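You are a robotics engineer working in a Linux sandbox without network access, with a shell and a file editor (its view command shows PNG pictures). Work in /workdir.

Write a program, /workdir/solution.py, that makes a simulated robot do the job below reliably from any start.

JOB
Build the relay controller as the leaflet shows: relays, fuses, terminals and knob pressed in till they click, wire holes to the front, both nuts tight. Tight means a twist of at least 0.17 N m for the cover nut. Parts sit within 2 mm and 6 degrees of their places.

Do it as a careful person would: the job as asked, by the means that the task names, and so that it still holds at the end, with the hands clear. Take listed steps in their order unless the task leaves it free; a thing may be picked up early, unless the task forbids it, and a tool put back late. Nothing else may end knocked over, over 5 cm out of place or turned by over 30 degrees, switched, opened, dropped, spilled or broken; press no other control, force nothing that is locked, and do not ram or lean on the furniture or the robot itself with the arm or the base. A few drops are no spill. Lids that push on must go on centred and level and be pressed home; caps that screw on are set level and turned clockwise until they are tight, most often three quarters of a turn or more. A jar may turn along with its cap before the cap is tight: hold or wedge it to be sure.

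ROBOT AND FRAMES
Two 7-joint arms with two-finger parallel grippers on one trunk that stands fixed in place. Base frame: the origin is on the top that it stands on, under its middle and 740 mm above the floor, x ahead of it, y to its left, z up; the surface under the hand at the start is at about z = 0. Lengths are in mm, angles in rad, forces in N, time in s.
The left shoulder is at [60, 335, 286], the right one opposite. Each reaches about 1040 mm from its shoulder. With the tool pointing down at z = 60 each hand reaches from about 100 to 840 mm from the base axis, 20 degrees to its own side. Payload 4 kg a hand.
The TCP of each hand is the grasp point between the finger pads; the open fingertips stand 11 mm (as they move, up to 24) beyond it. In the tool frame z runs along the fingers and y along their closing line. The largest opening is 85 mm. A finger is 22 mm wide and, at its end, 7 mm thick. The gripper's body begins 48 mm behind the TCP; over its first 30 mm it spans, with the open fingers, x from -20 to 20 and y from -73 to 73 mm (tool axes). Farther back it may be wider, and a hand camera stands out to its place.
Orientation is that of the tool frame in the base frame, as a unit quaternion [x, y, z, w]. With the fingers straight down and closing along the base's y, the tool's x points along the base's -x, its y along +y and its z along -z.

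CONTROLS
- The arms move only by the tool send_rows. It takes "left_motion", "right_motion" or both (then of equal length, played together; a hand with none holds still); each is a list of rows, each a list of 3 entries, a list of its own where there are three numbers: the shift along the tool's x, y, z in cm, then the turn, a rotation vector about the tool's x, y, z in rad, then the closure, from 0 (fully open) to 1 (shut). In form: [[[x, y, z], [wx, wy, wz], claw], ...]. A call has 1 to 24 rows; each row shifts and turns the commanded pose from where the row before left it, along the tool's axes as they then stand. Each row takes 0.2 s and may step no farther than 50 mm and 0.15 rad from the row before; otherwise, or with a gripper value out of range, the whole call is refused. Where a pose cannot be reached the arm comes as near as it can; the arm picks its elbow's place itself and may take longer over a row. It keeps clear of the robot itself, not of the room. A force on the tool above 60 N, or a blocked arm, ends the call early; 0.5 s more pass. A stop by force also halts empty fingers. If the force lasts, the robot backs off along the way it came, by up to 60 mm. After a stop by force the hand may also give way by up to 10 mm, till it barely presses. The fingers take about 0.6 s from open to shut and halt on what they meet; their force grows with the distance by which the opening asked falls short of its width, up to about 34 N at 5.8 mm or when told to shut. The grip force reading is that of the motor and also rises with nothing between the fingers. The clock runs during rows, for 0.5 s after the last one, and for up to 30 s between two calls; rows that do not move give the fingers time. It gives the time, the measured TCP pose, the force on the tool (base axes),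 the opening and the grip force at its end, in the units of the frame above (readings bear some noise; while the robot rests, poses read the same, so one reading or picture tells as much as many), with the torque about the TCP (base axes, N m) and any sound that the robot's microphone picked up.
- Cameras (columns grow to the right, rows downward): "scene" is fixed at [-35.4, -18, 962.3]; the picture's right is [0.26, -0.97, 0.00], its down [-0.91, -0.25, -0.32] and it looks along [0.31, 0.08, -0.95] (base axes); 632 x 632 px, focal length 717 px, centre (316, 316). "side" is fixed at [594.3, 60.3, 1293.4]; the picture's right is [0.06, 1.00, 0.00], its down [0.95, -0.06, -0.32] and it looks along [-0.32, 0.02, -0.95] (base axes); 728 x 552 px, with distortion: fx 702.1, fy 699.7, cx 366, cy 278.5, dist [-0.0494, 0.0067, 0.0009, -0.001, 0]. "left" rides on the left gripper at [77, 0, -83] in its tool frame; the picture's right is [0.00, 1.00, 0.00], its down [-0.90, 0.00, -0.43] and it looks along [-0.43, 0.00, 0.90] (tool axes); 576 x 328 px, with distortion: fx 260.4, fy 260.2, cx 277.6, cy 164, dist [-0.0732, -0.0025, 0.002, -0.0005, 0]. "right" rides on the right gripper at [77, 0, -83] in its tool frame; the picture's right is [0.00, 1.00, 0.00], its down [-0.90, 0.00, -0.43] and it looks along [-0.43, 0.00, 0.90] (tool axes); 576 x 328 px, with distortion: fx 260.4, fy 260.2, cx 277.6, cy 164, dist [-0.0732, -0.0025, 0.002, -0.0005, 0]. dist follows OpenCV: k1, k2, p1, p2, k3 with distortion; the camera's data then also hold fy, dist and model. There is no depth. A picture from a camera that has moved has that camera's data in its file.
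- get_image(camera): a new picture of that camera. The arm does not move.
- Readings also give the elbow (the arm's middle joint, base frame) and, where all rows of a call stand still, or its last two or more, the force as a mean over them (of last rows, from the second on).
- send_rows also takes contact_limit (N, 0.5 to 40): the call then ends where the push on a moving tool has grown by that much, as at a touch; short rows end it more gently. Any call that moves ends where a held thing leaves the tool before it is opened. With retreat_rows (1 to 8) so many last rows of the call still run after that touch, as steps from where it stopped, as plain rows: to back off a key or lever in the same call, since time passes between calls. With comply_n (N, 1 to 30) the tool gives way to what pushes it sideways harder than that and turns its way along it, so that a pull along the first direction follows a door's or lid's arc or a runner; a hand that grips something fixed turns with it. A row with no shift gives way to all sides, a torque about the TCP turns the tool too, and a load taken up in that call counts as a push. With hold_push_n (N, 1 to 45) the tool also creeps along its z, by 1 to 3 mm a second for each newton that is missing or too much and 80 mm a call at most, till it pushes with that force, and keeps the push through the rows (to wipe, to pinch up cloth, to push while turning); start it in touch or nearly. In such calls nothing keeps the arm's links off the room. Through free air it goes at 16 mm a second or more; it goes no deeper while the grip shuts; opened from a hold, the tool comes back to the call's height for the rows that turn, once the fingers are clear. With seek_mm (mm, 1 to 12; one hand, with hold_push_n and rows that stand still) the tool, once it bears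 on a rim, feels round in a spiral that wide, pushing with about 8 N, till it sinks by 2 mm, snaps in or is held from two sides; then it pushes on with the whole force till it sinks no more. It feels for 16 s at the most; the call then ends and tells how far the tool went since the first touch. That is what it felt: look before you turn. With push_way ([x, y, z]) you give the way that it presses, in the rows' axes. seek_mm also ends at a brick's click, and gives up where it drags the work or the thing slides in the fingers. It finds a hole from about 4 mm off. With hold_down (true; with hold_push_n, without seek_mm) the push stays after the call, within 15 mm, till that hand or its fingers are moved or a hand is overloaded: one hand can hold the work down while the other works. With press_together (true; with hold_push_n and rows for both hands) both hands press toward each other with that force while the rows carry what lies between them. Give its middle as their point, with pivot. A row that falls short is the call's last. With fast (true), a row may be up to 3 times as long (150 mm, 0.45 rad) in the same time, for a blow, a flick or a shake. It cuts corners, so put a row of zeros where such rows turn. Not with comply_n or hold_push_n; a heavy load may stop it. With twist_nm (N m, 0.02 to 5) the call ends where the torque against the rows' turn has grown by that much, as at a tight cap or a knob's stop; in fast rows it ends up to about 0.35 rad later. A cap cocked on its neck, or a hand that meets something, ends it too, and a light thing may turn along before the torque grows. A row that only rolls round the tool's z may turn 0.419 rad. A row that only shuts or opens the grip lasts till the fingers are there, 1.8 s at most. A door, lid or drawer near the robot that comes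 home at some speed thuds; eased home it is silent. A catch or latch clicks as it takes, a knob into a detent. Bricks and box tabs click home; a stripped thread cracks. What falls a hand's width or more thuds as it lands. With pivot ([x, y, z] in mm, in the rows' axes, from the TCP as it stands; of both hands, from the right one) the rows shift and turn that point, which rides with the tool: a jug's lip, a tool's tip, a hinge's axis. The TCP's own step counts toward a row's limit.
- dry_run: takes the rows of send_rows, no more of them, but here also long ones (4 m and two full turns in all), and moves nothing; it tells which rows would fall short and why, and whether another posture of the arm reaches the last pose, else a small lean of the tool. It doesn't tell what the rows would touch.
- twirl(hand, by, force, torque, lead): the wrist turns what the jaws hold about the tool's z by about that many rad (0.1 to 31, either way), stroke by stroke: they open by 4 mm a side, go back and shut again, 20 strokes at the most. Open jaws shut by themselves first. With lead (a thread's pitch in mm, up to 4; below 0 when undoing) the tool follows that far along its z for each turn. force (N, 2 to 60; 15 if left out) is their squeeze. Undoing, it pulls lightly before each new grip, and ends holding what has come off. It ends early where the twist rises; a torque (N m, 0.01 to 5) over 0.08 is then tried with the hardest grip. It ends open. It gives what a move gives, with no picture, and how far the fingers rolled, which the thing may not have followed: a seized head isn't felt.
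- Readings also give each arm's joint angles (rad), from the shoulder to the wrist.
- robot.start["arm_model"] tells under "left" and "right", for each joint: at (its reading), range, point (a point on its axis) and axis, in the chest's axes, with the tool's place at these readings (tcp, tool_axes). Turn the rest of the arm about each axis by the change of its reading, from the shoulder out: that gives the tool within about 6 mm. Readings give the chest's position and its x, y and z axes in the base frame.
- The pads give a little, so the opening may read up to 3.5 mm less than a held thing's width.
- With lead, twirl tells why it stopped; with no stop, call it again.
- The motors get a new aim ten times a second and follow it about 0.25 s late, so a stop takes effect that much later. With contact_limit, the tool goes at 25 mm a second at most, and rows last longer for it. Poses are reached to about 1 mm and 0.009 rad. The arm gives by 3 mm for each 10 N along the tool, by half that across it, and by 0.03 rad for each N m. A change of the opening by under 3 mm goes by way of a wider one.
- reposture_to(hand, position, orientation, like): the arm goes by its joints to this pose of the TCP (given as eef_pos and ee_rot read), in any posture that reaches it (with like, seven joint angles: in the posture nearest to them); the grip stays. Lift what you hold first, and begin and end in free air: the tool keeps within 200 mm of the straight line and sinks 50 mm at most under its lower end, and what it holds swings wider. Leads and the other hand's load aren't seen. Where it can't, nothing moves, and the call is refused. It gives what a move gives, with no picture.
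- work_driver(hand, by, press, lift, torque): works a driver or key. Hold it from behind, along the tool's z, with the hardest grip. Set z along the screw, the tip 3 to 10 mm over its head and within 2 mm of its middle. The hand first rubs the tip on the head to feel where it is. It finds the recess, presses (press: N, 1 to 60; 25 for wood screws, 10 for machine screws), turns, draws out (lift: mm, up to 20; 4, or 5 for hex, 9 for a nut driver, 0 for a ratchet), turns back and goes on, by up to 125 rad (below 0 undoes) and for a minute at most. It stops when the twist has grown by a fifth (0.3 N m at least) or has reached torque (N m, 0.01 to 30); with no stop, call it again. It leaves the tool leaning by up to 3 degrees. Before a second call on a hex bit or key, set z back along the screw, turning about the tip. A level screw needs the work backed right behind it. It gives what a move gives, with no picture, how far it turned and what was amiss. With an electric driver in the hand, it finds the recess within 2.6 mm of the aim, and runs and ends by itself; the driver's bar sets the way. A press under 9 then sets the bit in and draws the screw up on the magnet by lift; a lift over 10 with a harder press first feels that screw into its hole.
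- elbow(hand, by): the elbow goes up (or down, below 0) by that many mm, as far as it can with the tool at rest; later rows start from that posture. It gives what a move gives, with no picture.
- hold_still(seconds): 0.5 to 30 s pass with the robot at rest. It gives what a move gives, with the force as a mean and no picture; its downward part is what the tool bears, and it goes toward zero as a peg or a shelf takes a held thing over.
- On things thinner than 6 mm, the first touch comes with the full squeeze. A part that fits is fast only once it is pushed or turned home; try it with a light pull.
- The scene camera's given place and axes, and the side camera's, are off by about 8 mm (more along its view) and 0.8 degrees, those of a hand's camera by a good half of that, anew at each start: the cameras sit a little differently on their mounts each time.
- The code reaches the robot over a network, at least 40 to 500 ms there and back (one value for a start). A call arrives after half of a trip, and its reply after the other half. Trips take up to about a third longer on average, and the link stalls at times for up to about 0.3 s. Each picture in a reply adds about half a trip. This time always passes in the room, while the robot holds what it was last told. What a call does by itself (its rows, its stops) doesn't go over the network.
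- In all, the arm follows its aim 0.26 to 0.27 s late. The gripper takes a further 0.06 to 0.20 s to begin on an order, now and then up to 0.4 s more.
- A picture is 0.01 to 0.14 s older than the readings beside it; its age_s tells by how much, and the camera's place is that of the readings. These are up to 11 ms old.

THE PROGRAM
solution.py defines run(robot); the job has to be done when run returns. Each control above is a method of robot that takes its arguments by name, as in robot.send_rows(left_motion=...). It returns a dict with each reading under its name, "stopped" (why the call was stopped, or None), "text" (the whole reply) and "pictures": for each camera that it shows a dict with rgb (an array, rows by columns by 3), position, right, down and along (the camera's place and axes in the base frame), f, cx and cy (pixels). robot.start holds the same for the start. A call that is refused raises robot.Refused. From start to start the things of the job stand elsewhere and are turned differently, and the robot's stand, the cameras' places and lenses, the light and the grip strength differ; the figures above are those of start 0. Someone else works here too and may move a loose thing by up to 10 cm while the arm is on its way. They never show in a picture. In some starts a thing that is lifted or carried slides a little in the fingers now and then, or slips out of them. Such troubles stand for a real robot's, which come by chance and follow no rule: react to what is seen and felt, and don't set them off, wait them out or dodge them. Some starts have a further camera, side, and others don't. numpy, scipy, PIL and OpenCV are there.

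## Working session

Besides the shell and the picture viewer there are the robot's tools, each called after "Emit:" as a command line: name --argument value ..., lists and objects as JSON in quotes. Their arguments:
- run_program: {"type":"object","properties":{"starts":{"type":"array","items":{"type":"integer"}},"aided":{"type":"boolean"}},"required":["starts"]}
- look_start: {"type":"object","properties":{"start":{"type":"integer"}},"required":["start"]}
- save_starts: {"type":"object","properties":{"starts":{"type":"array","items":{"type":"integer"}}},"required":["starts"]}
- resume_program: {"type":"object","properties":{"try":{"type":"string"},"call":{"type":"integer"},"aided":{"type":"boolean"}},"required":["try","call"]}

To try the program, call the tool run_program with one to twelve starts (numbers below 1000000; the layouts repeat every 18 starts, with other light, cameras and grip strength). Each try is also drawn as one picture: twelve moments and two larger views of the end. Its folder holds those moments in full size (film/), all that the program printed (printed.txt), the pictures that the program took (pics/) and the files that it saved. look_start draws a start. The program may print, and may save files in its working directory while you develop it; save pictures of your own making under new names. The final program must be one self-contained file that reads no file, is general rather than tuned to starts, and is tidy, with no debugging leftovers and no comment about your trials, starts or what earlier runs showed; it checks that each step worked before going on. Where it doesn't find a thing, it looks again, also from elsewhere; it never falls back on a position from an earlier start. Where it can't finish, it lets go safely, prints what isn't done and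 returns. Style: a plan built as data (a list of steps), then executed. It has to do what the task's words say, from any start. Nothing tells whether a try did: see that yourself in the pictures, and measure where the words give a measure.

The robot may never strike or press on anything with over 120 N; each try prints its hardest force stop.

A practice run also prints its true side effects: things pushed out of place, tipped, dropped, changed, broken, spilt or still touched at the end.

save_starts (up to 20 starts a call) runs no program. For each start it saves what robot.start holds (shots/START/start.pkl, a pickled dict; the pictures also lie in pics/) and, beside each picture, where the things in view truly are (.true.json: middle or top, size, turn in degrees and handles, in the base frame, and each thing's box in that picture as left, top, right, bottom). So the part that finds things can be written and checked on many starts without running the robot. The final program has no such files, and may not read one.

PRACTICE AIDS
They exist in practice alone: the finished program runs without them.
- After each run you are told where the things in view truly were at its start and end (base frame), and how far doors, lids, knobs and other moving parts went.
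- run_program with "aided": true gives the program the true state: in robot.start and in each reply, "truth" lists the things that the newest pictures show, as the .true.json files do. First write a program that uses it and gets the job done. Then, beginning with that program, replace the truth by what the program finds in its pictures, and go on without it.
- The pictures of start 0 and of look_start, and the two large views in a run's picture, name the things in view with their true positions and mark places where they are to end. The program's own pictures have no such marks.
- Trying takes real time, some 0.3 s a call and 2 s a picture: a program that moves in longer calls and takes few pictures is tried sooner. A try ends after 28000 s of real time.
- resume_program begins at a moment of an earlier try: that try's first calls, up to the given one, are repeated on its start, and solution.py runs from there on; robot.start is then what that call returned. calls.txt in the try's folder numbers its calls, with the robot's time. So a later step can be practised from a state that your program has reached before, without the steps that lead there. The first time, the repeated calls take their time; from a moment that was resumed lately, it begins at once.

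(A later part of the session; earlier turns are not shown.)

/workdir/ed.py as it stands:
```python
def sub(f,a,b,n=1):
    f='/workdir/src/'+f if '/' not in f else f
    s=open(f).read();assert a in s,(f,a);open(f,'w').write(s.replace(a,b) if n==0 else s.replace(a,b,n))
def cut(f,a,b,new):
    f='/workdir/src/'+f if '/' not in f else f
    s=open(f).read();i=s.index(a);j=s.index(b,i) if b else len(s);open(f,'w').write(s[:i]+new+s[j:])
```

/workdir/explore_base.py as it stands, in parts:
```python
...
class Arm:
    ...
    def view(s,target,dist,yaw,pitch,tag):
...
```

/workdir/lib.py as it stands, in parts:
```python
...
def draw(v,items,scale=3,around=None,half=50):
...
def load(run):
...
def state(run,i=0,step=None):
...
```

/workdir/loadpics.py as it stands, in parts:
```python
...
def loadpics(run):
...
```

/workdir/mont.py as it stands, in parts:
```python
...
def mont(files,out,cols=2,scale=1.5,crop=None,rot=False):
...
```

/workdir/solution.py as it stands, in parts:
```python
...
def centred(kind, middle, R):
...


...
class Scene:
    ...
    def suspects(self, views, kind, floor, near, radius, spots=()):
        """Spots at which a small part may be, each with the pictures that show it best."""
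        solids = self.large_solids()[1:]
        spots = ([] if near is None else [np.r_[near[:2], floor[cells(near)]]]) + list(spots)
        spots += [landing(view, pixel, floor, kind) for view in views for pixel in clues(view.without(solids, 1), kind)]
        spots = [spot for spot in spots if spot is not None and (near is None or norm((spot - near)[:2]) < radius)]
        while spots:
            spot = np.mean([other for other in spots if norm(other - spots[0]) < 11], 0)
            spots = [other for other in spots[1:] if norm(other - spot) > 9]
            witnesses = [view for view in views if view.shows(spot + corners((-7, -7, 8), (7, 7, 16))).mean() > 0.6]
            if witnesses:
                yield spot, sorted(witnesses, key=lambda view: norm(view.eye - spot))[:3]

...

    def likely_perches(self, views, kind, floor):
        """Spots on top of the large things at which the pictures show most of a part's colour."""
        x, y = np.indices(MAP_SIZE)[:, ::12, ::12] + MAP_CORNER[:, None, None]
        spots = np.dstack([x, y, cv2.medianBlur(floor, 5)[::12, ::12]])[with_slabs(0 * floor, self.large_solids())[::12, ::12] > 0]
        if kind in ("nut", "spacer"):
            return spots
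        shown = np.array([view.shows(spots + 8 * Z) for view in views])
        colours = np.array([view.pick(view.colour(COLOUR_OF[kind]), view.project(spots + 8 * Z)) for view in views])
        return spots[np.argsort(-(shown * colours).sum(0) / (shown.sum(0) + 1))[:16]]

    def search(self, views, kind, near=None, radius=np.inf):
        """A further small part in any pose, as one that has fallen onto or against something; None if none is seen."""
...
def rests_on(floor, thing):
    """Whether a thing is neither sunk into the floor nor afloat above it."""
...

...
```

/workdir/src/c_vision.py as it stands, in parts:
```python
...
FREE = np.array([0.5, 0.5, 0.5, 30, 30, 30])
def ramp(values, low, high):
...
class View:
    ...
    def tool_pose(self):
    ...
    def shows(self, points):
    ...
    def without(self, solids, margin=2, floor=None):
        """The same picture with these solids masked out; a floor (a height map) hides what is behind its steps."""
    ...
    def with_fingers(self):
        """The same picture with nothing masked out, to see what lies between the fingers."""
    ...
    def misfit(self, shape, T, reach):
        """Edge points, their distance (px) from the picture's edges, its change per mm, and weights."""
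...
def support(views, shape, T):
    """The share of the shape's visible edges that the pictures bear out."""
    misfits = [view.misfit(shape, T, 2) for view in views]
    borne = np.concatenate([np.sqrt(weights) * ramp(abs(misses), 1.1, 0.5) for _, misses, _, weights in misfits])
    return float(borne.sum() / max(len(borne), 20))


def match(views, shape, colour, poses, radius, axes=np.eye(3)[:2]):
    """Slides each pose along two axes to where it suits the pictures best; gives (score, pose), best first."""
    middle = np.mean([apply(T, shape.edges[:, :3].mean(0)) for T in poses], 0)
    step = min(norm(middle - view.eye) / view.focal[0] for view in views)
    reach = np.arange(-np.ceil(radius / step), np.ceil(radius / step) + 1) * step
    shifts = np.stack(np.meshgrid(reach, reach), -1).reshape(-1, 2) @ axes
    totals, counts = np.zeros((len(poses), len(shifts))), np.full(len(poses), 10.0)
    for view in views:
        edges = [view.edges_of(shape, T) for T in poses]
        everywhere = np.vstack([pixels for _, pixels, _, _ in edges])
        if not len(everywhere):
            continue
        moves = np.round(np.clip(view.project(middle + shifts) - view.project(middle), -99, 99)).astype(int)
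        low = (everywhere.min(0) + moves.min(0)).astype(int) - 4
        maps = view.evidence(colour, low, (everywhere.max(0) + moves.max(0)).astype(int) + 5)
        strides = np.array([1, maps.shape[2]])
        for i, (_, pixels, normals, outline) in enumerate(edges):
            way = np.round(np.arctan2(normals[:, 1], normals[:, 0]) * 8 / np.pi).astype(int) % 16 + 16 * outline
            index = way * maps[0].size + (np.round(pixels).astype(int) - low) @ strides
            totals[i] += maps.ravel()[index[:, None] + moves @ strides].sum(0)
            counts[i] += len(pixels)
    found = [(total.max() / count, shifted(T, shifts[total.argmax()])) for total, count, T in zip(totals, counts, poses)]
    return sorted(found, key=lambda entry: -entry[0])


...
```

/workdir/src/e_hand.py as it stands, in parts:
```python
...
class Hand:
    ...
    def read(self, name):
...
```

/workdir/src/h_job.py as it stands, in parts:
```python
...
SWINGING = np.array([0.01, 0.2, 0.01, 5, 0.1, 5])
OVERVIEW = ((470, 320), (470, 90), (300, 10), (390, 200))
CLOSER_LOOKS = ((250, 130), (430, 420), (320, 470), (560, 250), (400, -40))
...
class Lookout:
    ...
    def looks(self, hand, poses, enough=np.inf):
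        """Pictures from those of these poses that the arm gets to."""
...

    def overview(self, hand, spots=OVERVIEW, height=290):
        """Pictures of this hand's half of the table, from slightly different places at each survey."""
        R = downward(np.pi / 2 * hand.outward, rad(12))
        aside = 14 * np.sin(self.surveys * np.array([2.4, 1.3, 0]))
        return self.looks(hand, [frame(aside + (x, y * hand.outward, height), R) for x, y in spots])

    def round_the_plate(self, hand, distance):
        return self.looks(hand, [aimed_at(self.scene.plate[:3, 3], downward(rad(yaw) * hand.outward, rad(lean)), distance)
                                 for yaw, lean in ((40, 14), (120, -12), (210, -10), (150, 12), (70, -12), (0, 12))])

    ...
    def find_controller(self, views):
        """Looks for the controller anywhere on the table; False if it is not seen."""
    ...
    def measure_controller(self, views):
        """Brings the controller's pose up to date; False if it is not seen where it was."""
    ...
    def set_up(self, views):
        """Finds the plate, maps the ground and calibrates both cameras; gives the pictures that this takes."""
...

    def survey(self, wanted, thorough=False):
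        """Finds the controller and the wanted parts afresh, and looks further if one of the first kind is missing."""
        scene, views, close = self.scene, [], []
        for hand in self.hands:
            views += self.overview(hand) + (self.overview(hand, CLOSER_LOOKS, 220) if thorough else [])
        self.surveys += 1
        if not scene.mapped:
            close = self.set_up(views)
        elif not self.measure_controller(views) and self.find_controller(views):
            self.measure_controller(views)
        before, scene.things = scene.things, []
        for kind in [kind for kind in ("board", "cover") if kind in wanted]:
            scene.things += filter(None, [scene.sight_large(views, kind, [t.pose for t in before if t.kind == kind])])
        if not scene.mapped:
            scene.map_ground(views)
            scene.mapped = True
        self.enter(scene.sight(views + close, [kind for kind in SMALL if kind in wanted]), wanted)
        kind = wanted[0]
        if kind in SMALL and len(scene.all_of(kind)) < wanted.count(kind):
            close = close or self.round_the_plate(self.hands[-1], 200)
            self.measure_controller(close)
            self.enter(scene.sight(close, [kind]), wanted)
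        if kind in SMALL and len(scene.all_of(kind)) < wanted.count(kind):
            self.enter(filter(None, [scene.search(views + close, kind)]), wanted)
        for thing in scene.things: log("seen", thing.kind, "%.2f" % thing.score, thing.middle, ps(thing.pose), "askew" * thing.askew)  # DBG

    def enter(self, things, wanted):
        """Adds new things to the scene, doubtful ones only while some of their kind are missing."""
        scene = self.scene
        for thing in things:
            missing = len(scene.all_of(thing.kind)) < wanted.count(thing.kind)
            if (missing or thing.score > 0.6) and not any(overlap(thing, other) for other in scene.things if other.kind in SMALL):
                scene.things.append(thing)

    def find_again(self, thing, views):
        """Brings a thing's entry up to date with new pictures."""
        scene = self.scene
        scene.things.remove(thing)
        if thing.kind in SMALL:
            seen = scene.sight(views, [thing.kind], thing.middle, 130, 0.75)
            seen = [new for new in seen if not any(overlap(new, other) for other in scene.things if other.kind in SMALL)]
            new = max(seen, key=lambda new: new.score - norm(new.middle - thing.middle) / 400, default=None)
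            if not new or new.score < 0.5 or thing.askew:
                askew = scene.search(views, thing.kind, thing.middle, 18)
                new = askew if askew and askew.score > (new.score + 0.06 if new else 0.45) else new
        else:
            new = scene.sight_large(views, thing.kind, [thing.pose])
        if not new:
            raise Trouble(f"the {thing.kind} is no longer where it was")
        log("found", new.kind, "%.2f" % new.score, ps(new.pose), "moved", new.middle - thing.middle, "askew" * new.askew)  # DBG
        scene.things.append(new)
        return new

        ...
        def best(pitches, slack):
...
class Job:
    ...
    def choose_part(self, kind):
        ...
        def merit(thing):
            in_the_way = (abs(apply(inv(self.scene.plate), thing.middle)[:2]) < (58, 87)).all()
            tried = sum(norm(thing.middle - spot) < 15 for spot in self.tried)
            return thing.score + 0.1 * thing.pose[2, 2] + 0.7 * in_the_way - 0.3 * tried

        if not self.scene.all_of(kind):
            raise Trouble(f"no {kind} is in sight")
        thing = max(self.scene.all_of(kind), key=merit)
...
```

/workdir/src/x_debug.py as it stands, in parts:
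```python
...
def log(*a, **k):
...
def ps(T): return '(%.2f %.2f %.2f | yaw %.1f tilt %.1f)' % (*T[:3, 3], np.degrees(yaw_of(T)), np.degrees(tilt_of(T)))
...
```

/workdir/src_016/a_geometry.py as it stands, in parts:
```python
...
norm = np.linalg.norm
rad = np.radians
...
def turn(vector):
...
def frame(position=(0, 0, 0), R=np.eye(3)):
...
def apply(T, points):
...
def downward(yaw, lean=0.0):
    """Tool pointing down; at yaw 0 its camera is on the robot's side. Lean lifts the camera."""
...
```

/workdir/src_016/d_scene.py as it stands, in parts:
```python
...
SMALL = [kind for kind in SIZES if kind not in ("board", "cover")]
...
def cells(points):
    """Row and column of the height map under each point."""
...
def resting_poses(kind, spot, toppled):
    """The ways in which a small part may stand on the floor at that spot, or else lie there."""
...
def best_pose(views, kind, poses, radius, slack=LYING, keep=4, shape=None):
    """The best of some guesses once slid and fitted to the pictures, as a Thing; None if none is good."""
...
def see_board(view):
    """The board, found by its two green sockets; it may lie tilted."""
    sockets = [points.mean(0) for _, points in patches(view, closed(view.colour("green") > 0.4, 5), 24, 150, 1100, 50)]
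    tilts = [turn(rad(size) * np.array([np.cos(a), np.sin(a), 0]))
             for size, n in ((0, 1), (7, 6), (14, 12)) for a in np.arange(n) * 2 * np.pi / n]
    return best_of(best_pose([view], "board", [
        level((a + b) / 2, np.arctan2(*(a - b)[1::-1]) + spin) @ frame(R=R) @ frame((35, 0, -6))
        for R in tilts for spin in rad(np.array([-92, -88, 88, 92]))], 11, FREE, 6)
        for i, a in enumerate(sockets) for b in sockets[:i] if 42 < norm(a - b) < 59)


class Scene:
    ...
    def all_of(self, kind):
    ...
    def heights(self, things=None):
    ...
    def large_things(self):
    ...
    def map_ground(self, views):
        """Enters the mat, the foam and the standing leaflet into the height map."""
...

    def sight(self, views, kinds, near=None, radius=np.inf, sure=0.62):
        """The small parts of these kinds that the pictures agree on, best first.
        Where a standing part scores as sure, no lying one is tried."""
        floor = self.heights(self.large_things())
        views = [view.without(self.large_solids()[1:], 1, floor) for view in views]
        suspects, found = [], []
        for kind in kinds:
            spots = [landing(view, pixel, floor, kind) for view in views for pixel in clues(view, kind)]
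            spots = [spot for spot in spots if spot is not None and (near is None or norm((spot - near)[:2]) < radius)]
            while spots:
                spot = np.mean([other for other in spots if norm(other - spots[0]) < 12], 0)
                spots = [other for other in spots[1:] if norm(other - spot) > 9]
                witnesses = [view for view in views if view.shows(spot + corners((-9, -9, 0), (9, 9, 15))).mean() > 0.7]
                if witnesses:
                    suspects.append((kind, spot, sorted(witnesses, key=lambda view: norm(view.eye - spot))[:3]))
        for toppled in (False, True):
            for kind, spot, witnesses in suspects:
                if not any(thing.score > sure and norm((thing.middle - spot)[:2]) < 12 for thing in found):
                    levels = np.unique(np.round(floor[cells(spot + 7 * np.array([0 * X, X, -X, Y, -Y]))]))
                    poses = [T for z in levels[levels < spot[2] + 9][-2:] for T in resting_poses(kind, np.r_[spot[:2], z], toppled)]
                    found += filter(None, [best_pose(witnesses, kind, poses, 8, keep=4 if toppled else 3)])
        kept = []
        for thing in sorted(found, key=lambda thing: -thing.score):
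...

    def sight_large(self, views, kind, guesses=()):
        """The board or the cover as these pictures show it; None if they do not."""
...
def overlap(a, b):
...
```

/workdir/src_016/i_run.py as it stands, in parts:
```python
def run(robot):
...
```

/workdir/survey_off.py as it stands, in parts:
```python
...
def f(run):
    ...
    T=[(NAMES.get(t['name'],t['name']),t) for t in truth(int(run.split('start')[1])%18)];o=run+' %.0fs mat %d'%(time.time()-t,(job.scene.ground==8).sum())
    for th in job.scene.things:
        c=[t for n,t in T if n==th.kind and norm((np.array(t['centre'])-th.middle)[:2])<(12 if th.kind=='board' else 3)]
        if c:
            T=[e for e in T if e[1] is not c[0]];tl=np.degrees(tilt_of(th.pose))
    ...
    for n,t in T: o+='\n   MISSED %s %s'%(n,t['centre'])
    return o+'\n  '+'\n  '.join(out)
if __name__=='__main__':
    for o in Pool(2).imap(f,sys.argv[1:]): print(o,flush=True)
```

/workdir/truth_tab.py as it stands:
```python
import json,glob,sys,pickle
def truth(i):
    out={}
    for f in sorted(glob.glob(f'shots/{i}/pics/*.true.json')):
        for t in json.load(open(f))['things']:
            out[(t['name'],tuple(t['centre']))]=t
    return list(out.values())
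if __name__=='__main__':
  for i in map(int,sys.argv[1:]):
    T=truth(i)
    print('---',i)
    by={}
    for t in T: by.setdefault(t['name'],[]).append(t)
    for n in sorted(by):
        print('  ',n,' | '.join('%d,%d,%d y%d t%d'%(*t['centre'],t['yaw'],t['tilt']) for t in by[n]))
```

View /workdir/tmp/a.png

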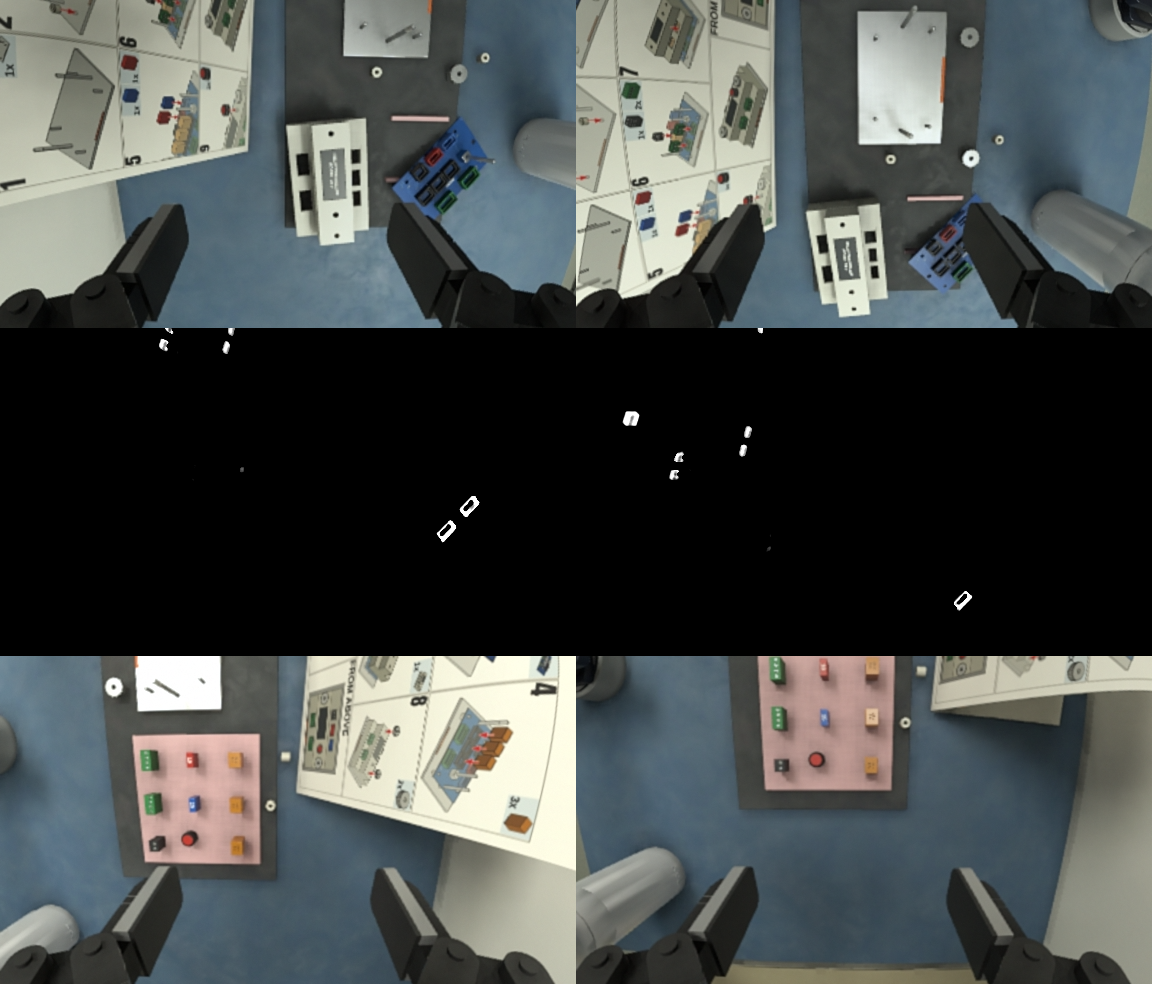

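```bash
cd /workdir && python3 - <<'E'
from ed import *
sub('d_scene.py','[-92, -88, 88, 92]))], 11, FREE, 6)','[-96, -90, -84, 84, 90, 96]))], 12, FREE, 6)')
sub('d_scene.py','if 42 < norm(a - b) < 59)','if 36 < norm(a - b) < 64)')
sub('d_scene.py','''        return thing


def clues''','''        return thing if thing and thing.score > 0.46 else None


def clues''')
sub('h_job.py','OVERVIEW = ((470, 320), (470, 90), (300, 10), (390, 200))','OVERVIEW = ((300, 330), (470, 320), (470, 90), (300, 10), (390, 200))')
cut('h_job.py','        before, scene.things = scene.things, []','        if not scene.mapped:\n            scene.map_ground(views)\n            scene.mapped','''        before, scene.things = scene.things, []
        for kind in [kind for kind in ("board", "cover") if kind in wanted]:
            thing = scene.sight_large(views, kind, [t.pose for t in before if t.kind == kind])
            if not thing and not thorough:
                views, thorough = views + self.overviews(CLOSER_LOOKS, 220), True
                thing = scene.sight_large(views, kind)
            scene.things += filter(None, [thing])
''')
sub('h_job.py','''        scene, views, close = self.scene, [], []
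        for hand in self.hands:
            views += self.overview(hand) + (self.overview(hand, CLOSER_LOOKS, 220) if thorough else [])
''','''        scene, close = self.scene, []
        views = self.overviews(OVERVIEW, 290) + (self.overviews(CLOSER_LOOKS, 220) if thorough else [])
''')
cut('h_job.py','    def overview(self','    def round_the_plate','''    def overviews(self, spots, height):
        """Pictures of each hand's half of the table, from slightly different places at each survey."""
        aside = 14 * np.sin(self.surveys * np.array([2.4, 1.3, 0]))
        return [view for hand in self.hands for view in self.looks(hand, [
            frame(aside + (x, y * hand.outward, height), downward(np.pi / 2 * hand.outward, rad(12))) for x, y in spots])]

''')
E
cat > t.py <<'E'
import cProfile,pstats,resource
from survey_off import *
cProfile.run("print(f('016_start58'))",'/tmp/prof')
pstats.Stats('/tmp/prof').sort_stats('cumtime').print_stats(28)
print(resource.getrusage(0).ru_maxrss/1e3)
E
python3 t.py | cut -c1-140 | grep -v '^$'
```

```text
016_start58 117s mat 135012
   extra green terminal 0.54 (244.72 -140.36 15.00 | yaw -178.2 tilt 90.0)
   weak supply terminal 0.52 (289.75 -204.04 14.00 | yaw 1.1 tilt 0.0)
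   extra knob 0.48 (349.38 -204.68 14.00 | yaw 0.0 tilt 0.0)
   MISSED green terminal [235.0, -141.0, 15.0]
  slab (256.61370849609375, 686.0262451171875) (340.85 63.92 8.00 | yaw 0.7 tilt 0.0) 0.320296450859816
  slab (193.0, 188.0) (353.76 -149.53 14.00 | yaw -180.0 tilt 0.0) 0.7870071145888151
  slab (677.8748168945312, 252.31094360351562) (340.34 69.72 8.00 | yaw 179.8 tilt 0.0) 0.7239662897250125
  slab (190.99996948242188, 180.99996948242188) (349.52 -144.49 14.00 | yaw 179.8 tilt 0.0) 0.953007059127706
Tue Dec 22 00:19:32 2026    /tmp/prof
         21652470 function calls (21651799 primitive calls) in 117.191 seconds
   Ordered by: cumulative time
   List reduced from 484 to 28 due to restriction <28>
   ncalls  tottime  percall  cumtime  percall filename:lineno(function)
        1    0.000    0.000  117.191  117.191 {built-in method builtins.exec}
        1    0.001    0.001  117.191  117.191 <string>:1(<module>)
        1    0.001    0.001  117.190  117.190 /workdir/survey_off.py:6(f)
        1    0.000    0.000  116.861  116.861 /workdir/src/h_job.py:107(survey)
      348    0.060    0.000   98.162    0.282 /workdir/src/d_scene.py:101(best_pose)
        1    0.027    0.027   97.162   97.162 /workdir/src/d_scene.py:274(sight)
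     2148    7.640    0.004   74.302    0.035 /workdir/src/c_vision.py:240(match)
    58873    5.551    0.000   60.603    0.001 /workdir/src/c_vision.py:127(edges_of)
    58873    8.497    0.000   29.217    0.000 /workdir/src/b_models.py:92(seen_from)
    10901    3.094    0.000   22.352    0.002 /workdir/src/c_vision.py:137(misfit)
      910    0.528    0.001   19.074    0.021 /workdir/src/c_vision.py:217(fit)
   118707    4.963    0.000   15.727    0.000 /workdir/src/c_vision.py:60(project)
      902    0.018    0.000   14.772    0.016 /workdir/src/d_scene.py:95(score_of)
     5938    6.094    0.001   14.365    0.002 /workdir/src/c_vision.py:113(evidence)
   192675    9.791    0.000   12.366    0.000 /workdir/src/c_vision.py:52(distort)
        1    0.000    0.000   11.648   11.648 /workdir/src/h_job.py:98(set_up)
   985047   11.552    0.000   11.552    0.000 {method 'reduce' of 'numpy.ufunc' objects}
        2    0.006    0.003   10.091    5.045 /workdir/src/d_scene.py:214(map_ground)
        6    0.829    0.138    9.197    1.533 /workdir/src/d_scene.py:219(regions)
    58873    4.658    0.000    9.083    0.000 /workdir/src/b_models.py:75(hides)
    62303    2.796    0.000    9.025    0.000 /workdir/src/c_vision.py:82(unhidden)
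   673660    0.697    0.000    8.471    0.000 {method 'sum' of 'numpy.ndarray' objects}
       20    0.014    0.001    5.949    0.297 /workdir/src/d_scene.py:134(see_plate)
      918    0.045    0.000    5.356    0.006 /workdir/src/c_vision.py:233(support)
      160    0.030    0.000    4.920    0.031 /workdir/src/d_scene.py:261(suspects)
        2    0.000    0.000    4.840    2.420 /workdir/src/h_job.py:62(calibrate)
351.924
```

```bash
cd /workdir && python3 - <<'E'
from ed import *
cut('d_scene.py','    def sight(self','    def likely_perches','''    def sight(self, views, missing, near=None, radius=np.inf, sure=0.62):
        """Small parts of the missing kinds that rest on level ground and are not yet known, best first.
        Where standing parts score as sure, no lying ones are tried."""
        floor = self.heights(self.large_things())
        views = [view.without([], 0, floor) for view in views]
        known, found, kept = [thing for thing in self.things if thing.kind in SMALL], [], []
        suspects = [(kind, *suspect) for kind in SMALL if kind in missing for suspect in self.suspects(views, kind, floor, near, radius)]
        for toppled in (False, True):
            for kind, spot, witnesses in suspects:
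                certain = [thing for thing in found if thing.score > sure]
                enough = toppled and sum(thing.kind == kind for thing in certain) >= missing.count(kind)
                if not enough and not any(norm((thing.middle - spot)[:2]) < 11 for thing in known + certain):
                    levels = np.unique(np.round(floor[cells(spot + 7 * np.array([0 * X, X, -X, Y, -Y]))]))
                    poses = [T for z in levels[levels < spot[2] + 9][-2:] for T in resting_poses(kind, np.r_[spot[:2], z], toppled)]
                    thing = best_pose(witnesses, kind, poses, 8, keep=4 if toppled else 3)
                    found += [thing] if thing and rests_on(floor, thing) else []
        for thing in sorted(found, key=lambda thing: -thing.score):
            if not any(overlap(thing, other) for other in known + kept):
                kept.append(thing)
        return kept

''')
cut('h_job.py','    def survey(self','    def find_again','''    def survey(self, wanted, thorough=False):
        """Finds the controller and the parts of the first wanted kind afresh; if thorough, all wanted parts."""
        scene, close = self.scene, []
        views = self.overviews(OVERVIEW, 290) + (self.overviews(CLOSER_LOOKS, 220) if thorough else [])
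        self.surveys += 1
        if not scene.mapped:
            close = self.set_up(views)
        elif not self.measure_controller(views) and self.find_controller(views):
            self.measure_controller(views)
        small = [kind for kind in wanted if kind in SMALL and (kind == wanted[0] or thorough or not scene.mapped)]
        before, scene.things = scene.things, [thing for thing in scene.things if thing.kind in SMALL and thing.kind not in small]
        for kind in [kind for kind in wanted if kind not in SMALL]:
            thing = scene.sight_large(views, kind, [old.pose for old in before if old.kind == kind])
            if not thing and not thorough:
                views, thorough = views + self.overviews(CLOSER_LOOKS, 220), True
                thing = scene.sight_large(views, kind)
            scene.things += filter(None, [thing])
        if not scene.mapped:
            scene.map_ground(views)
            scene.mapped = True
        self.enter(scene.sight(views + close, small), small)
        self.look_further(wanted[0], small, views + close)
        for thing in scene.things: log("seen", thing.kind, "%.2f" % thing.score, thing.middle, ps(thing.pose), "askew" * thing.askew)  # DBG

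    def look_further(self, kind, wanted, views):
        """Looks around and on the controller if a small part of this kind is missing."""
        scene = self.scene
        if len(scene.all_of(kind)) < wanted.count(kind):
            close = self.round_the_plate(self.hands[-1], 200)
            self.measure_controller(close)
            self.enter(scene.sight(close, [kind]), wanted)
            if len(scene.all_of(kind)) < wanted.count(kind):
                self.enter(filter(None, [scene.search(views + close, kind)]), wanted)

    def enter(self, things, wanted):
        """Adds new things to the scene, doubtful ones only while some of their kind are missing."""
        for thing in things:
            if thing.score > 0.6 or len(self.scene.all_of(thing.kind)) < wanted.count(thing.kind):
                self.scene.things.append(thing)

''')
sub('h_job.py','''            seen = [new for new in seen if not any(overlap(new, other) for other in scene.things if other.kind in SMALL)]
''','')
s=open('survey_off.py').read()
s=s.replace("for th in job.scene.things:\n","for th in job.scene.things:\n        if th.kind=='knob': continue\n").replace("<(12 if th.kind=='board' else 3)","<(12 if th.kind=='board' else 5.5)").replace("return o+'\\n  '+'\\n  '.join(out)","return o")
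open('survey_off.py','w').write(s)
E
(time python3 survey_off.py 016_start54 016_start59 016_start58 016_start65 016_start69 016_start70 016_start55 016_start57 016_start66 016_start67 016_start71 014_start38 014_start45 014_start46) 2>&1 | cut -c1-150
```

```text
016_start54 82s mat 134895
   weak board 0.53 (223.76 266.35 15.83 | yaw 149.3 tilt 10.6)
016_start59 70s mat 134455
016_start58 136s mat 135012
   weak green terminal 0.54 (244.72 -140.36 15.00 | yaw -178.2 tilt 90.0)
   weak supply terminal 0.52 (289.75 -204.04 14.00 | yaw 1.1 tilt 0.0)
016_start65 116s mat 134614
   weak supply terminal 0.48 (289.65 -203.51 14.00 | yaw -2.1 tilt 0.0)
016_start69 102s mat 135528
multiprocessing.pool.RemoteTraceback: 
"""
Traceback (most recent call last):
  File "/workdir/survey_off.py", line 11, in f
    try: job.lookout.survey([s.kind for s in PLAN])
         ~~~~~~~~~~~~~~~~~~^^^^^^^^^^^^^^^^^^^^^^^^
  File "/workdir/src/h_job.py", line 128, in survey
    self.look_further(wanted[0], small, views + close)
    ~~~~~~~~~~~~~~~~~^^^^^^^^^^^^^^^^^^^^^^^^^^^^^^^^^
  File "/workdir/src/h_job.py", line 136, in look_further
    self.measure_controller(close)
    ~~~~~~~~~~~~~~~~~~~~~~~^^^^^^^
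  File "/workdir/src/h_job.py", line 92, in measure_controller
    poses = [fit(views, scene.build, T, LYING) for T in (scene.plate, match(views, scene.build, None, guesses, 7)[0][1])]
                                                                      ~~~~~^^^^^^^^^^^^^^^^^^^^^^^^^^^^^^^^^^^^^^
  File "/workdir/src/c_vision.py", line 243, in match
    step = min(norm(middle - view.eye) / view.focal[0] for view in views)
ValueError: min() iterable argument is empty
"""

The above exception was the direct cause of the following exception:

Traceback (most recent call last):
  File "/workdir/survey_off.py", line 25, in <module>
    for o in Pool(2).imap(f,sys.argv[1:]): print(o,flush=True)
             ~~~~~~~~~~~~^^^^^^^^^^^^^^^^
ValueError: min() iterable argument is empty

real	6m1.326s
user	11m43.956s
sys	0m8.954s
```

```bash
cd /workdir && python3 - <<'E'
from ed import *
sub('c_vision.py','step = min(norm(middle - view.eye) / view.focal[0] for view in views)','step = min((norm(middle - view.eye) / view.focal[0] for view in views), default=1.0)')
cut('c_vision.py','    misfits = [view.misfit(shape, T, 2)','def match','''    misfits = [view.misfit(shape, T, 2) for view in views]
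    borne = sum((np.sqrt(weights) * ramp(abs(misses), 1.1, 0.5)).sum() for _, misses, _, weights in misfits)
    return float(borne / max(sum(len(points) for points, *_ in misfits), 20))


''')
E
cat > t.py <<'E'
from lib import *
V=load('016_start70');job=state('016_start70',1,0);S=job.scene;S.things=S.large_things();views=[V[i] for i in range(20)]
c=np.array([477,-30,6.]);floor=S.heights();print(floor[cells(np.array([(x,-30) for x in range(456,510,3)]))])
vs=[v.without([],0,floor) for v in views];ims=[]
t=time.time()
for spot,W in S.suspects(vs,'spacer',floor,c,30):
    print(spot,[v.n for v in W])
    for top in (0,1):
        th=best_pose(W,'spacer',resting_poses('spacer',np.r_[spot[:2],0],top),8);print(th and (th.score,ps(th.pose),rests_on(floor,th)))
print([(t.score,ps(t.pose)) for t in S.sight(views,['spacer'],c,30)])
T=centred('spacer',c,turn(rad(90)*Y))
for v in vs:
    if v.shows(c[None]+6*Z)[0]: im=draw(v,[('spacer',th.pose if th else T)],6,c,16);cv2.putText(im,str(v.n),(3,14),0,.5,(0,255,0));ims.append(im)
mont(ims,'tmp/a.png',7,1)
E
python3 t.py; grep -E 'found spacer|seen spacer' runs/016_start70/log.txt | tail -6
```

```text
[ 8.    8.    8.    8.    0.    0.    0.    0.    0.    0.    0.    0.    0.    4.33  9.12 13.91 18.7  23.5 ]
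[477.91 -29.62   0.  ] [16, 11, 14]
None
None
[]
found spacer 0.79 (455.66 -98.41 8.00 | yaw -0.0 tilt 0.0) moved [-0.45 -0.43 -0.  ]
found spacer 0.65 (342.30 231.71 8.00 | yaw 0.0 tilt 0.0) moved [-0.57  2.28  0.  ]
found spacer 0.76 (182.36 203.71 -0.00 | yaw -0.0 tilt 0.0) moved [-1.14 -3.23 -0.  ]
seen spacer 0.67 [476.46 -27.65   6.  ] (470.47 -27.54 6.00 | yaw -1.1 tilt 90.0)
found spacer 0.65 (470.39 -29.66 6.00 | yaw -1.2 tilt 90.0) moved [-0.08 -2.13  0.  ]
found spacer 0.46 (325.48 -290.18 6.00 | yaw 119.2 tilt 90.0) moved [-2.45  1.06  0.  ]
```

View /workdir/tmp/a.png

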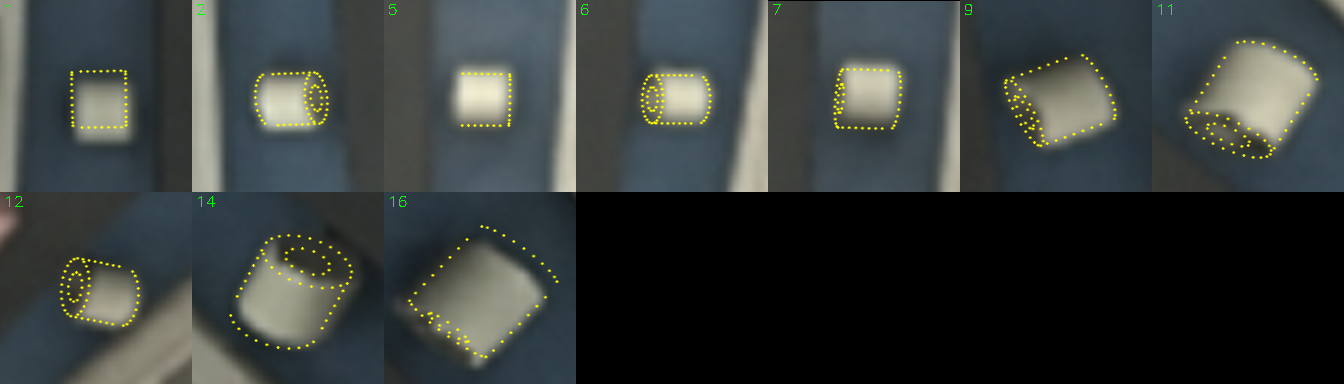

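```bash
cd /workdir && python3 - <<'E'
from ed import *
sub('d_scene.py','''            if witnesses:
                yield spot, sorted(witnesses, key=lambda view: norm(view.eye - spot))[:3]
''','''            witnesses.sort(key=lambda view: norm(view.eye - spot) ** 2 / (view.eye - spot)[2])
            if witnesses:
                yield spot, [view for view in witnesses if view.lens is witnesses[0].lens][:3]
''')
sub('d_scene.py','each with the pictures that show it best."""','each with the pictures of one camera that show it best."""')
E
python3 t.py; awk '/===== 3 /,/===== 4 /' runs/016_start70/log.txt | grep -vE '^   #|^seen|^contr' | cut -c1-220;  grep -B6 -A8 'cannot be fitted' runs/016_start54/log.txt | cut -c1-220; grep -E '^carry' runs/016_start54/log.txt | head -12 | cut -c1-200
```

```text
[ 8.    8.    8.    8.    0.    0.    0.    0.    0.    0.    0.    0.    0.    4.33  9.12 13.91 18.7  23.5 ]
[477.91 -29.62   0.  ] [5, 11, 7]
(np.float64(0.48990931201139143), '(477.42 -28.05 -0.00 | yaw -0.0 tilt 0.0)', np.True_)
(np.float64(0.5934672091434561), '(482.45 -30.62 6.00 | yaw 169.6 tilt 90.0)', np.True_)
[(np.float64(0.5934672091434561), '(482.45 -30.62 6.00 | yaw 169.6 tilt 90.0)')]
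===== 3 spacer (-36, -62, 0.0)
TROUBLE spacer no spacer is in sight
carry False right 10.14 (27.0 -0.0 6.0 | yaw 90.0 tilt 90.0) w12 c1.75 at (476.5 -27.7 33.0 | yaw -91.1 tilt 0.0) to (331.0 -282.5 32.1 | yaw -150.0 tilt 15.0)
found spacer 0.65 (470.39 -29.66 6.00 | yaw -1.2 tilt 90.0) moved [-0.08 -2.13  0.  ]
carry False right 10.19 (27.0 -0.0 6.0 | yaw 90.0 tilt 90.0) w12 c1.75 at (476.4 -29.8 33.0 | yaw -91.2 tilt 0.0) to (331.0 -282.5 32.1 | yaw -150.0 tilt 15.0)
load spacer [0.38 0.4  0.4  0.39] slide [ 0.5  -0.01 -1.67] across 0.54 along -1.66 turn [ 0.08 -0.   -0.08]
carry True right 6.97 (-18.6 0.0 22.6 | yaw 0.0 tilt 32.0) w12 c2.87 at (333.3 -300.4 24.6 | yaw -60.0 tilt 58.0) to (275.4 61.8 38.4 | yaw -0.0 tilt 32.0)
found spacer 0.46 (325.48 -290.18 6.00 | yaw 119.2 tilt 90.0) moved [-2.45  1.06  0.  ]
carry True right 6.97 (-18.6 0.0 22.6 | yaw 0.0 tilt 32.0) w12 c2.87 at (330.7 -299.5 24.6 | yaw -60.8 tilt 58.0) to (275.4 61.8 38.4 | yaw -0.0 tilt 32.0)
load spacer [0.49 0.43 0.49 0.5 ] slide [ 0.19 -0.05 -0.18] across 0.07 along -0.26 turn [-0.12 -0.49  0.07]
base (329.68 120.19 15.80 | yaw -0.0 tilt 0.0)
  short of the seat by [ 1.23 -0.32 11.02] turned [0.   0.2  0.03]
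confirm spacer 0.43 [-0.38  0.13  0.  ] 0.0
STATE 4 call 165 real 1179
===== 4 board (0, 0, 13.6)
   #150 r t387 n5 (274.1 14.9 37.8 | yaw -18.9 tilt 58.5) F [1.9 0.5 0.8] w12.5 push=8 seek_mm=4 the right tool went since the first touch: [1.3, 0.5, -6.5] / stopped in row 5 (right hand): it sank and bears again, or is
   #151 r t390 n2 (274.1 14.9 37.8 | yaw -18.9 tilt 58.4) F [-0.4  1.1  0. ] w12.5 cl=4 stopped in row 2 (right hand): TOUCH
  short of the seat by [ 1.84  0.22 13.94] turned [ 0.09 -0.32 -3.26]
   #152 r t407 n5 (269.7 13.3 37.4 | yaw -21.1 tilt 59.9) F [ -8.4 -12.4   9.4] w12.5 push=8 seek_mm=4 the right tool went since the first touch: [-4.3, -1.7, -0.3]
  short of the seat by [-2.56 -1.38 13.54] turned [-1.28 -1.35 -6.08]
   #153 r t409 n4 (270.6 17.0 48.6 | yaw -20.8 tilt 59.5) F [-3.4 -4.1 -1.8] w12.5  
TROUBLE spacer the spacer cannot be fitted the way it is held
   #154 r t415 n20 (165.8 110.4 80.0 | yaw -32.6 tilt 31.9) F [-0.6  0.5 -0.2] w12.5  
   #155 r PIC 42
load spacer [0.27 0.37 0.28 0.32] slide [4.85 0.07 9.24] across 9.67 along 3.93 turn [ 0.05  7.99 -0.11]
   #156 r t418 n4 (165.3 110.7 40.8 | yaw -32.6 tilt 31.8) F [ 0.3 -0.1  0.4] w12.5 cl=4 
   #157 r t420 n1 (166.5 110.6 39.9 | yaw -32.6 tilt 31.9) F [ 0.3 -0.4  0.1] w12.5  
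   #158 r t421 n1 (166.5 109.2 40.0 | yaw -32.6 tilt 31.8) F [0.1 0.7 0. ] w12.5  
   #159 r t422 n1 (165.2 109.2 40.0 | yaw -32.6 tilt 31.8) F [-0.1 -0.2  0.3] w12.5  
   #160 r t425 n9 (165.2 108.5 27.6 | yaw -32.6 tilt 31.9) F [-0.2 -0.5 -0.3] w12.5 cl=3 stopped in row 9 (right hand): TOUCH
carry True left 2.18 (-0.0 0.0 27.0 | yaw 0.0 tilt 0.0) w12 c1.06 at (227.7 -81.3 35.0 | yaw 90.0 tilt 0.0) to (366.3 122.1 42.8 | yaw 134.7 tilt 0.0)
carry True left 2.18 (-0.0 0.0 27.0 | yaw 0.0 tilt 0.0) w12 c1.06 at (228.1 -83.0 35.0 | yaw 90.0 tilt 0.0) to (366.3 122.1 42.8 | yaw 134.7 tilt 0.0)
carry True right 1.89 (7.0 0.0 27.0 | yaw 0.0 tilt 0.0) w12 c1.34 at (454.8 -119.2 35.0 | yaw -0.0 tilt 0.0) to (372.5 18.5 42.8 | yaw -0.2 tilt 0.0)
carry True right 1.89 (7.0 0.0 27.0 | yaw 0.0 tilt 0.0) w12 c1.34 at (455.5 -119.2 35.0 | yaw 0.0 tilt 0.0) to (372.5 18.5 42.8 | yaw -0.2 tilt 0.0)
carry True right 2.46 (-0.0 0.0 27.0 | yaw 0.0 tilt 0.0) w12 c1.06 at (172.0 89.6 27.0 | yaw -90.0 tilt 0.0) to (294.2 132.8 42.8 | yaw -150.2 tilt 0.0)
carry True right 2.46 (-0.0 0.0 27.0 | yaw 0.0 tilt 0.0) w12 c1.06 at (171.3 89.3 27.0 | yaw -90.0 tilt 0.0) to (294.2 132.8 42.8 | yaw -150.2 tilt 0.0)
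carry False left 10.50 (27.0 -0.0 6.0 | yaw 90.0 tilt 90.0) w12 c1.75 at (473.1 71.2 33.0 | yaw 89.5 tilt 0.0) to (159.5 103.0 32.1 | yaw 60.0 tilt 15.0)
carry True right 8.70 (-21.2 0.0 17.3 | yaw 0.0 tilt 45.0) w12 c2.98 at (462.2 71.9 27.2 | yaw 179.9 tilt 45.0) to (275.2 19.1 33.1 | yaw -30.2 tilt 45.0)
carry False left 10.50 (27.0 -0.0 6.0 | yaw 90.0 tilt 90.0) w12 c1.75 at (473.5 72.2 33.0 | yaw 88.9 tilt 0.0) to (159.5 103.0 32.1 | yaw 60.0 tilt 15.0)
carry False left 10.50 (27.0 -0.0 6.0 | yaw 90.0 tilt 90.0) w12 c1.75 at (473.6 72.0 33.0 | yaw 88.9 tilt 0.0) to (159.5 103.0 32.1 | yaw 60.0 tilt 15.0)
carry True right 7.40 (-19.8 0.0 20.1 | yaw 0.0 tilt 45.0) w12 c3.09 at (175.2 101.9 25.8 | yaw -30.0 tilt 45.0) to (274.4 13.6 35.9 | yaw -15.2 tilt 45.0)
carry True right 7.40 (-19.8 0.0 20.1 | yaw 0.0 tilt 45.0) w12 c3.09 at (175.7 102.7 25.8 | yaw -32.6 tilt 45.0) to (274.4 13.6 35.9 | yaw -15.2 tilt 45.0)
```

```bash
cd /workdir && python3 summ.py 016 spacer | awk '{ if (length($0)>110) print }' | cut -c1-400; awk '/===== 3 /,/TROUBLE/' runs/016_start54/log.txt | tail -42 | cut -c1-200
```

```text
54 s3 F0.54 F0.65 F0.55 | l via L90 w12 s0.35 a0.12 l-0.35 t-0 F0.61 | r  L45 w12 s0.49 a7.62 l0.70 t13 (0.3 0.1 20.5) P8 (1.8 0.2 13.9) P8 (-2.6 -1.4 13.5) !!spacer the spacer cannot be fitted the way | r  L45 w12 s0.37 a9.67 l3.93 t8 F0.68 F0.61 | r  L45 w12 s0.44 a0.10 l-1.07 t-1 (-0.1 -0.3 6.8) C0.29
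70 s3 !!spacer no spacer is in sight F0.65 | r via L90 w12 s0.40 a0.54 l-1.66 t-0 F0.46 | r  L32 w12 s0.50 a0.07 l-0.26 t-0 (1.2 -0.3 11.0) C0.43
   #123 l t315 n4 (473.6 72.3 33.5 | yaw 88.9 tilt 0.3) F [ 0.4  0.1 -0.6] w21.4 cl=6 
   #124 l t317 n1 (473.4 72.4 33.3 | yaw 88.9 tilt 0.3) F [ 0.4 -0.3 -0.5] w12.0  
   #125 l t319 n4 (473.4 72.3 58.1 | yaw 88.9 tilt 0.3) F [0.2 0.2 0.1] w12.0  
   #126 l t324 n15 (159.4 103.8 82.4 | yaw 59.9 tilt 15.2) F [-0.7 -0.6  0.4] w12.0  
   #127 l PIC 38
load spacer [0.35 0.32 0.31 0.32] slide [ 0.1   0.01 -0.35] across 0.12 along -0.35 turn [ 0.04 -0.   -0.03]
   #128 l t327 n4 (159.3 103.1 44.4 | yaw 59.9 tilt 15.2) F [-0.2  0.7  0.6] w12.0 cl=4 
   #129 l t330 n8 (159.4 103.7 32.4 | yaw 59.9 tilt 15.3) F [-0.7 -0.6  1.1] w12.0 cl=3 stopped in row 8 (left hand): TOUCH
   #130 l t332 n1 (159.4 103.7 32.4 | yaw 59.9 tilt 15.3) F [ 0.7 -0.5 -0.3] w22.2  
   #131 l t334 n4 (160.0 103.7 77.7 | yaw 59.9 tilt 15.2) F [ 0.8  0.5 -0.5] w22.2  
carry True right 7.40 (-19.8 0.0 20.1 | yaw 0.0 tilt 45.0) w12 c3.09 at (175.2 101.9 25.8 | yaw -30.0 tilt 45.0) to (274.4 13.6 35.9 | yaw -15.2 tilt 45.0)
   #132 l t341 n18 (328.8 600.6 298.7 | yaw 90.2 tilt 0.2) F [ 0.8 -0.6  0.1] w22.2  
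   #133 r t347 n22 (220.6 109.1 81.3 | yaw -20.8 tilt 49.0) F [ 0.6 -0.8 -0.2] w85.5  
   #134 r PIC 39
   #135 r t350 n6 (175.2 100.8 61.7 | yaw -29.9 tilt 45.2) F [-0.6 -0.3 -0.2] w85.5  
   #136 r PIC 40
found spacer 0.61 (168.86 107.04 6.00 | yaw 147.4 tilt 90.0) moved [0.8  1.27 0.  ]
carry True right 7.40 (-19.8 0.0 20.1 | yaw 0.0 tilt 45.0) w12 c3.09 at (175.7 102.7 25.8 | yaw -32.6 tilt 45.0) to (274.4 13.6 35.9 | yaw -15.2 tilt 45.0)
   #137 r t354 n1 (176.7 102.7 62.2 | yaw -33.0 tilt 44.6) F [-0.9  0.7 -0.1] w22.1  
   #138 r t356 n2 (176.1 102.8 42.1 | yaw -33.0 tilt 44.6) F [-0.2  0.6  0.1] w22.1 cl=8 
   #139 r t358 n5 (176.4 103.1 26.3 | yaw -33.0 tilt 44.6) F [-0.2  0.1  0.3] w22.1 cl=6 
   #140 r t359 n1 (176.2 102.9 26.0 | yaw -33.0 tilt 44.6) F [-0.4  0.2  0.6] w12.6  
   #141 r t361 n4 (176.4 102.8 50.8 | yaw -33.0 tilt 44.6) F [ 0.5  0.4 -0.5] w12.6  
   #142 r t366 n18 (274.5 14.3 116.9 | yaw -15.0 tilt 44.9) F [ 0.  -0.1 -0.2] w12.6  
   #143 r PIC 41
load spacer [0.34 0.48 0.4  0.49] slide [-6.52  0.01 -4.02] across 7.62 along 0.70 turn [ 0.01 13.17 -0.02]
controller (329.91 70.48 15.80 | yaw -0.4 tilt 0.0) 0.70
base (329.95 70.52 15.80 | yaw -0.5 tilt 0.0)
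   #144 r t369 n2 (272.3 15.3 104.8 | yaw -15.3 tilt 58.1) F [0.  0.1 0. ] w12.6  
   #145 r t373 n6 (273.1 14.6 45.4 | yaw -15.3 tilt 58.1) F [ 1.7 -1.8  1.4] w12.6 cl=5 
   #146 r t374 n1 (273.0 14.6 45.3 | yaw -15.4 tilt 58.1) F [ 4.2 -2.3 -0.1] w12.6  
   #147 r t375 n1 (272.8 14.3 45.7 | yaw -15.2 tilt 58.1) F [ 3.6 -0.2 -1.1] w12.6  
   #148 r t377 n1 (272.7 14.5 45.9 | yaw -15.4 tilt 58.2) F [ 3.3 -1.7  0.9] w12.6  
   #149 r t378 n4 (272.6 14.8 44.4 | yaw -15.5 tilt 58.3) F [ 2.7 -1.   1.6] w12.5 cl=4 stopped in row 2 (right hand): TOUCH
  short of the seat by [ 0.34  0.12 20.54] turned [-0.07 -0.07 -0.06]
   #150 r t387 n5 (274.1 14.9 37.8 | yaw -18.9 tilt 58.5) F [1.9 0.5 0.8] w12.5 push=8 seek_mm=4 the right tool went since the first touch: [1.3, 0.5, -6.5] / stopped in row 5 (right hand): it sank an
   #151 r t390 n2 (274.1 14.9 37.8 | yaw -18.9 tilt 58.4) F [-0.4  1.1  0. ] w12.5 cl=4 stopped in row 2 (right hand): TOUCH
  short of the seat by [ 1.84  0.22 13.94] turned [ 0.09 -0.32 -3.26]
   #152 r t407 n5 (269.7 13.3 37.4 | yaw -21.1 tilt 59.9) F [ -8.4 -12.4   9.4] w12.5 push=8 seek_mm=4 the right tool went since the first touch: [-4.3, -1.7, -0.3]
  short of the seat by [-2.56 -1.38 13.54] turned [-1.28 -1.35 -6.08]
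   #153 r t409 n4 (270.6 17.0 48.6 | yaw -20.8 tilt 59.5) F [-3.4 -4.1 -1.8] w12.5  
TROUBLE spacer the spacer cannot be fitted the way it is held
```

```bash
cd /workdir && cat > t.py <<'E'
from loadpics import *
ims=[]
for run,st in (('016_start54',3),('016_start70',3)):
    V=load(run)
    for step,n,l in [e for e in loadpics(run) if e[0]==st]:
        v=V[n];kind,P=v.p['load'];T=v.tool_pose@P
        c=apply(T,(0,0,6));im=draw(v.with_fingers(),[(kind,T)],4,c,40);cv2.putText(im,run[-2:]+' '+str(n),(3,14),0,.5,(0,255,0));ims.append(im)
mont(ims,'tmp/a.png',3,1)
E
python3 t.py
```

```text
(no output)
```

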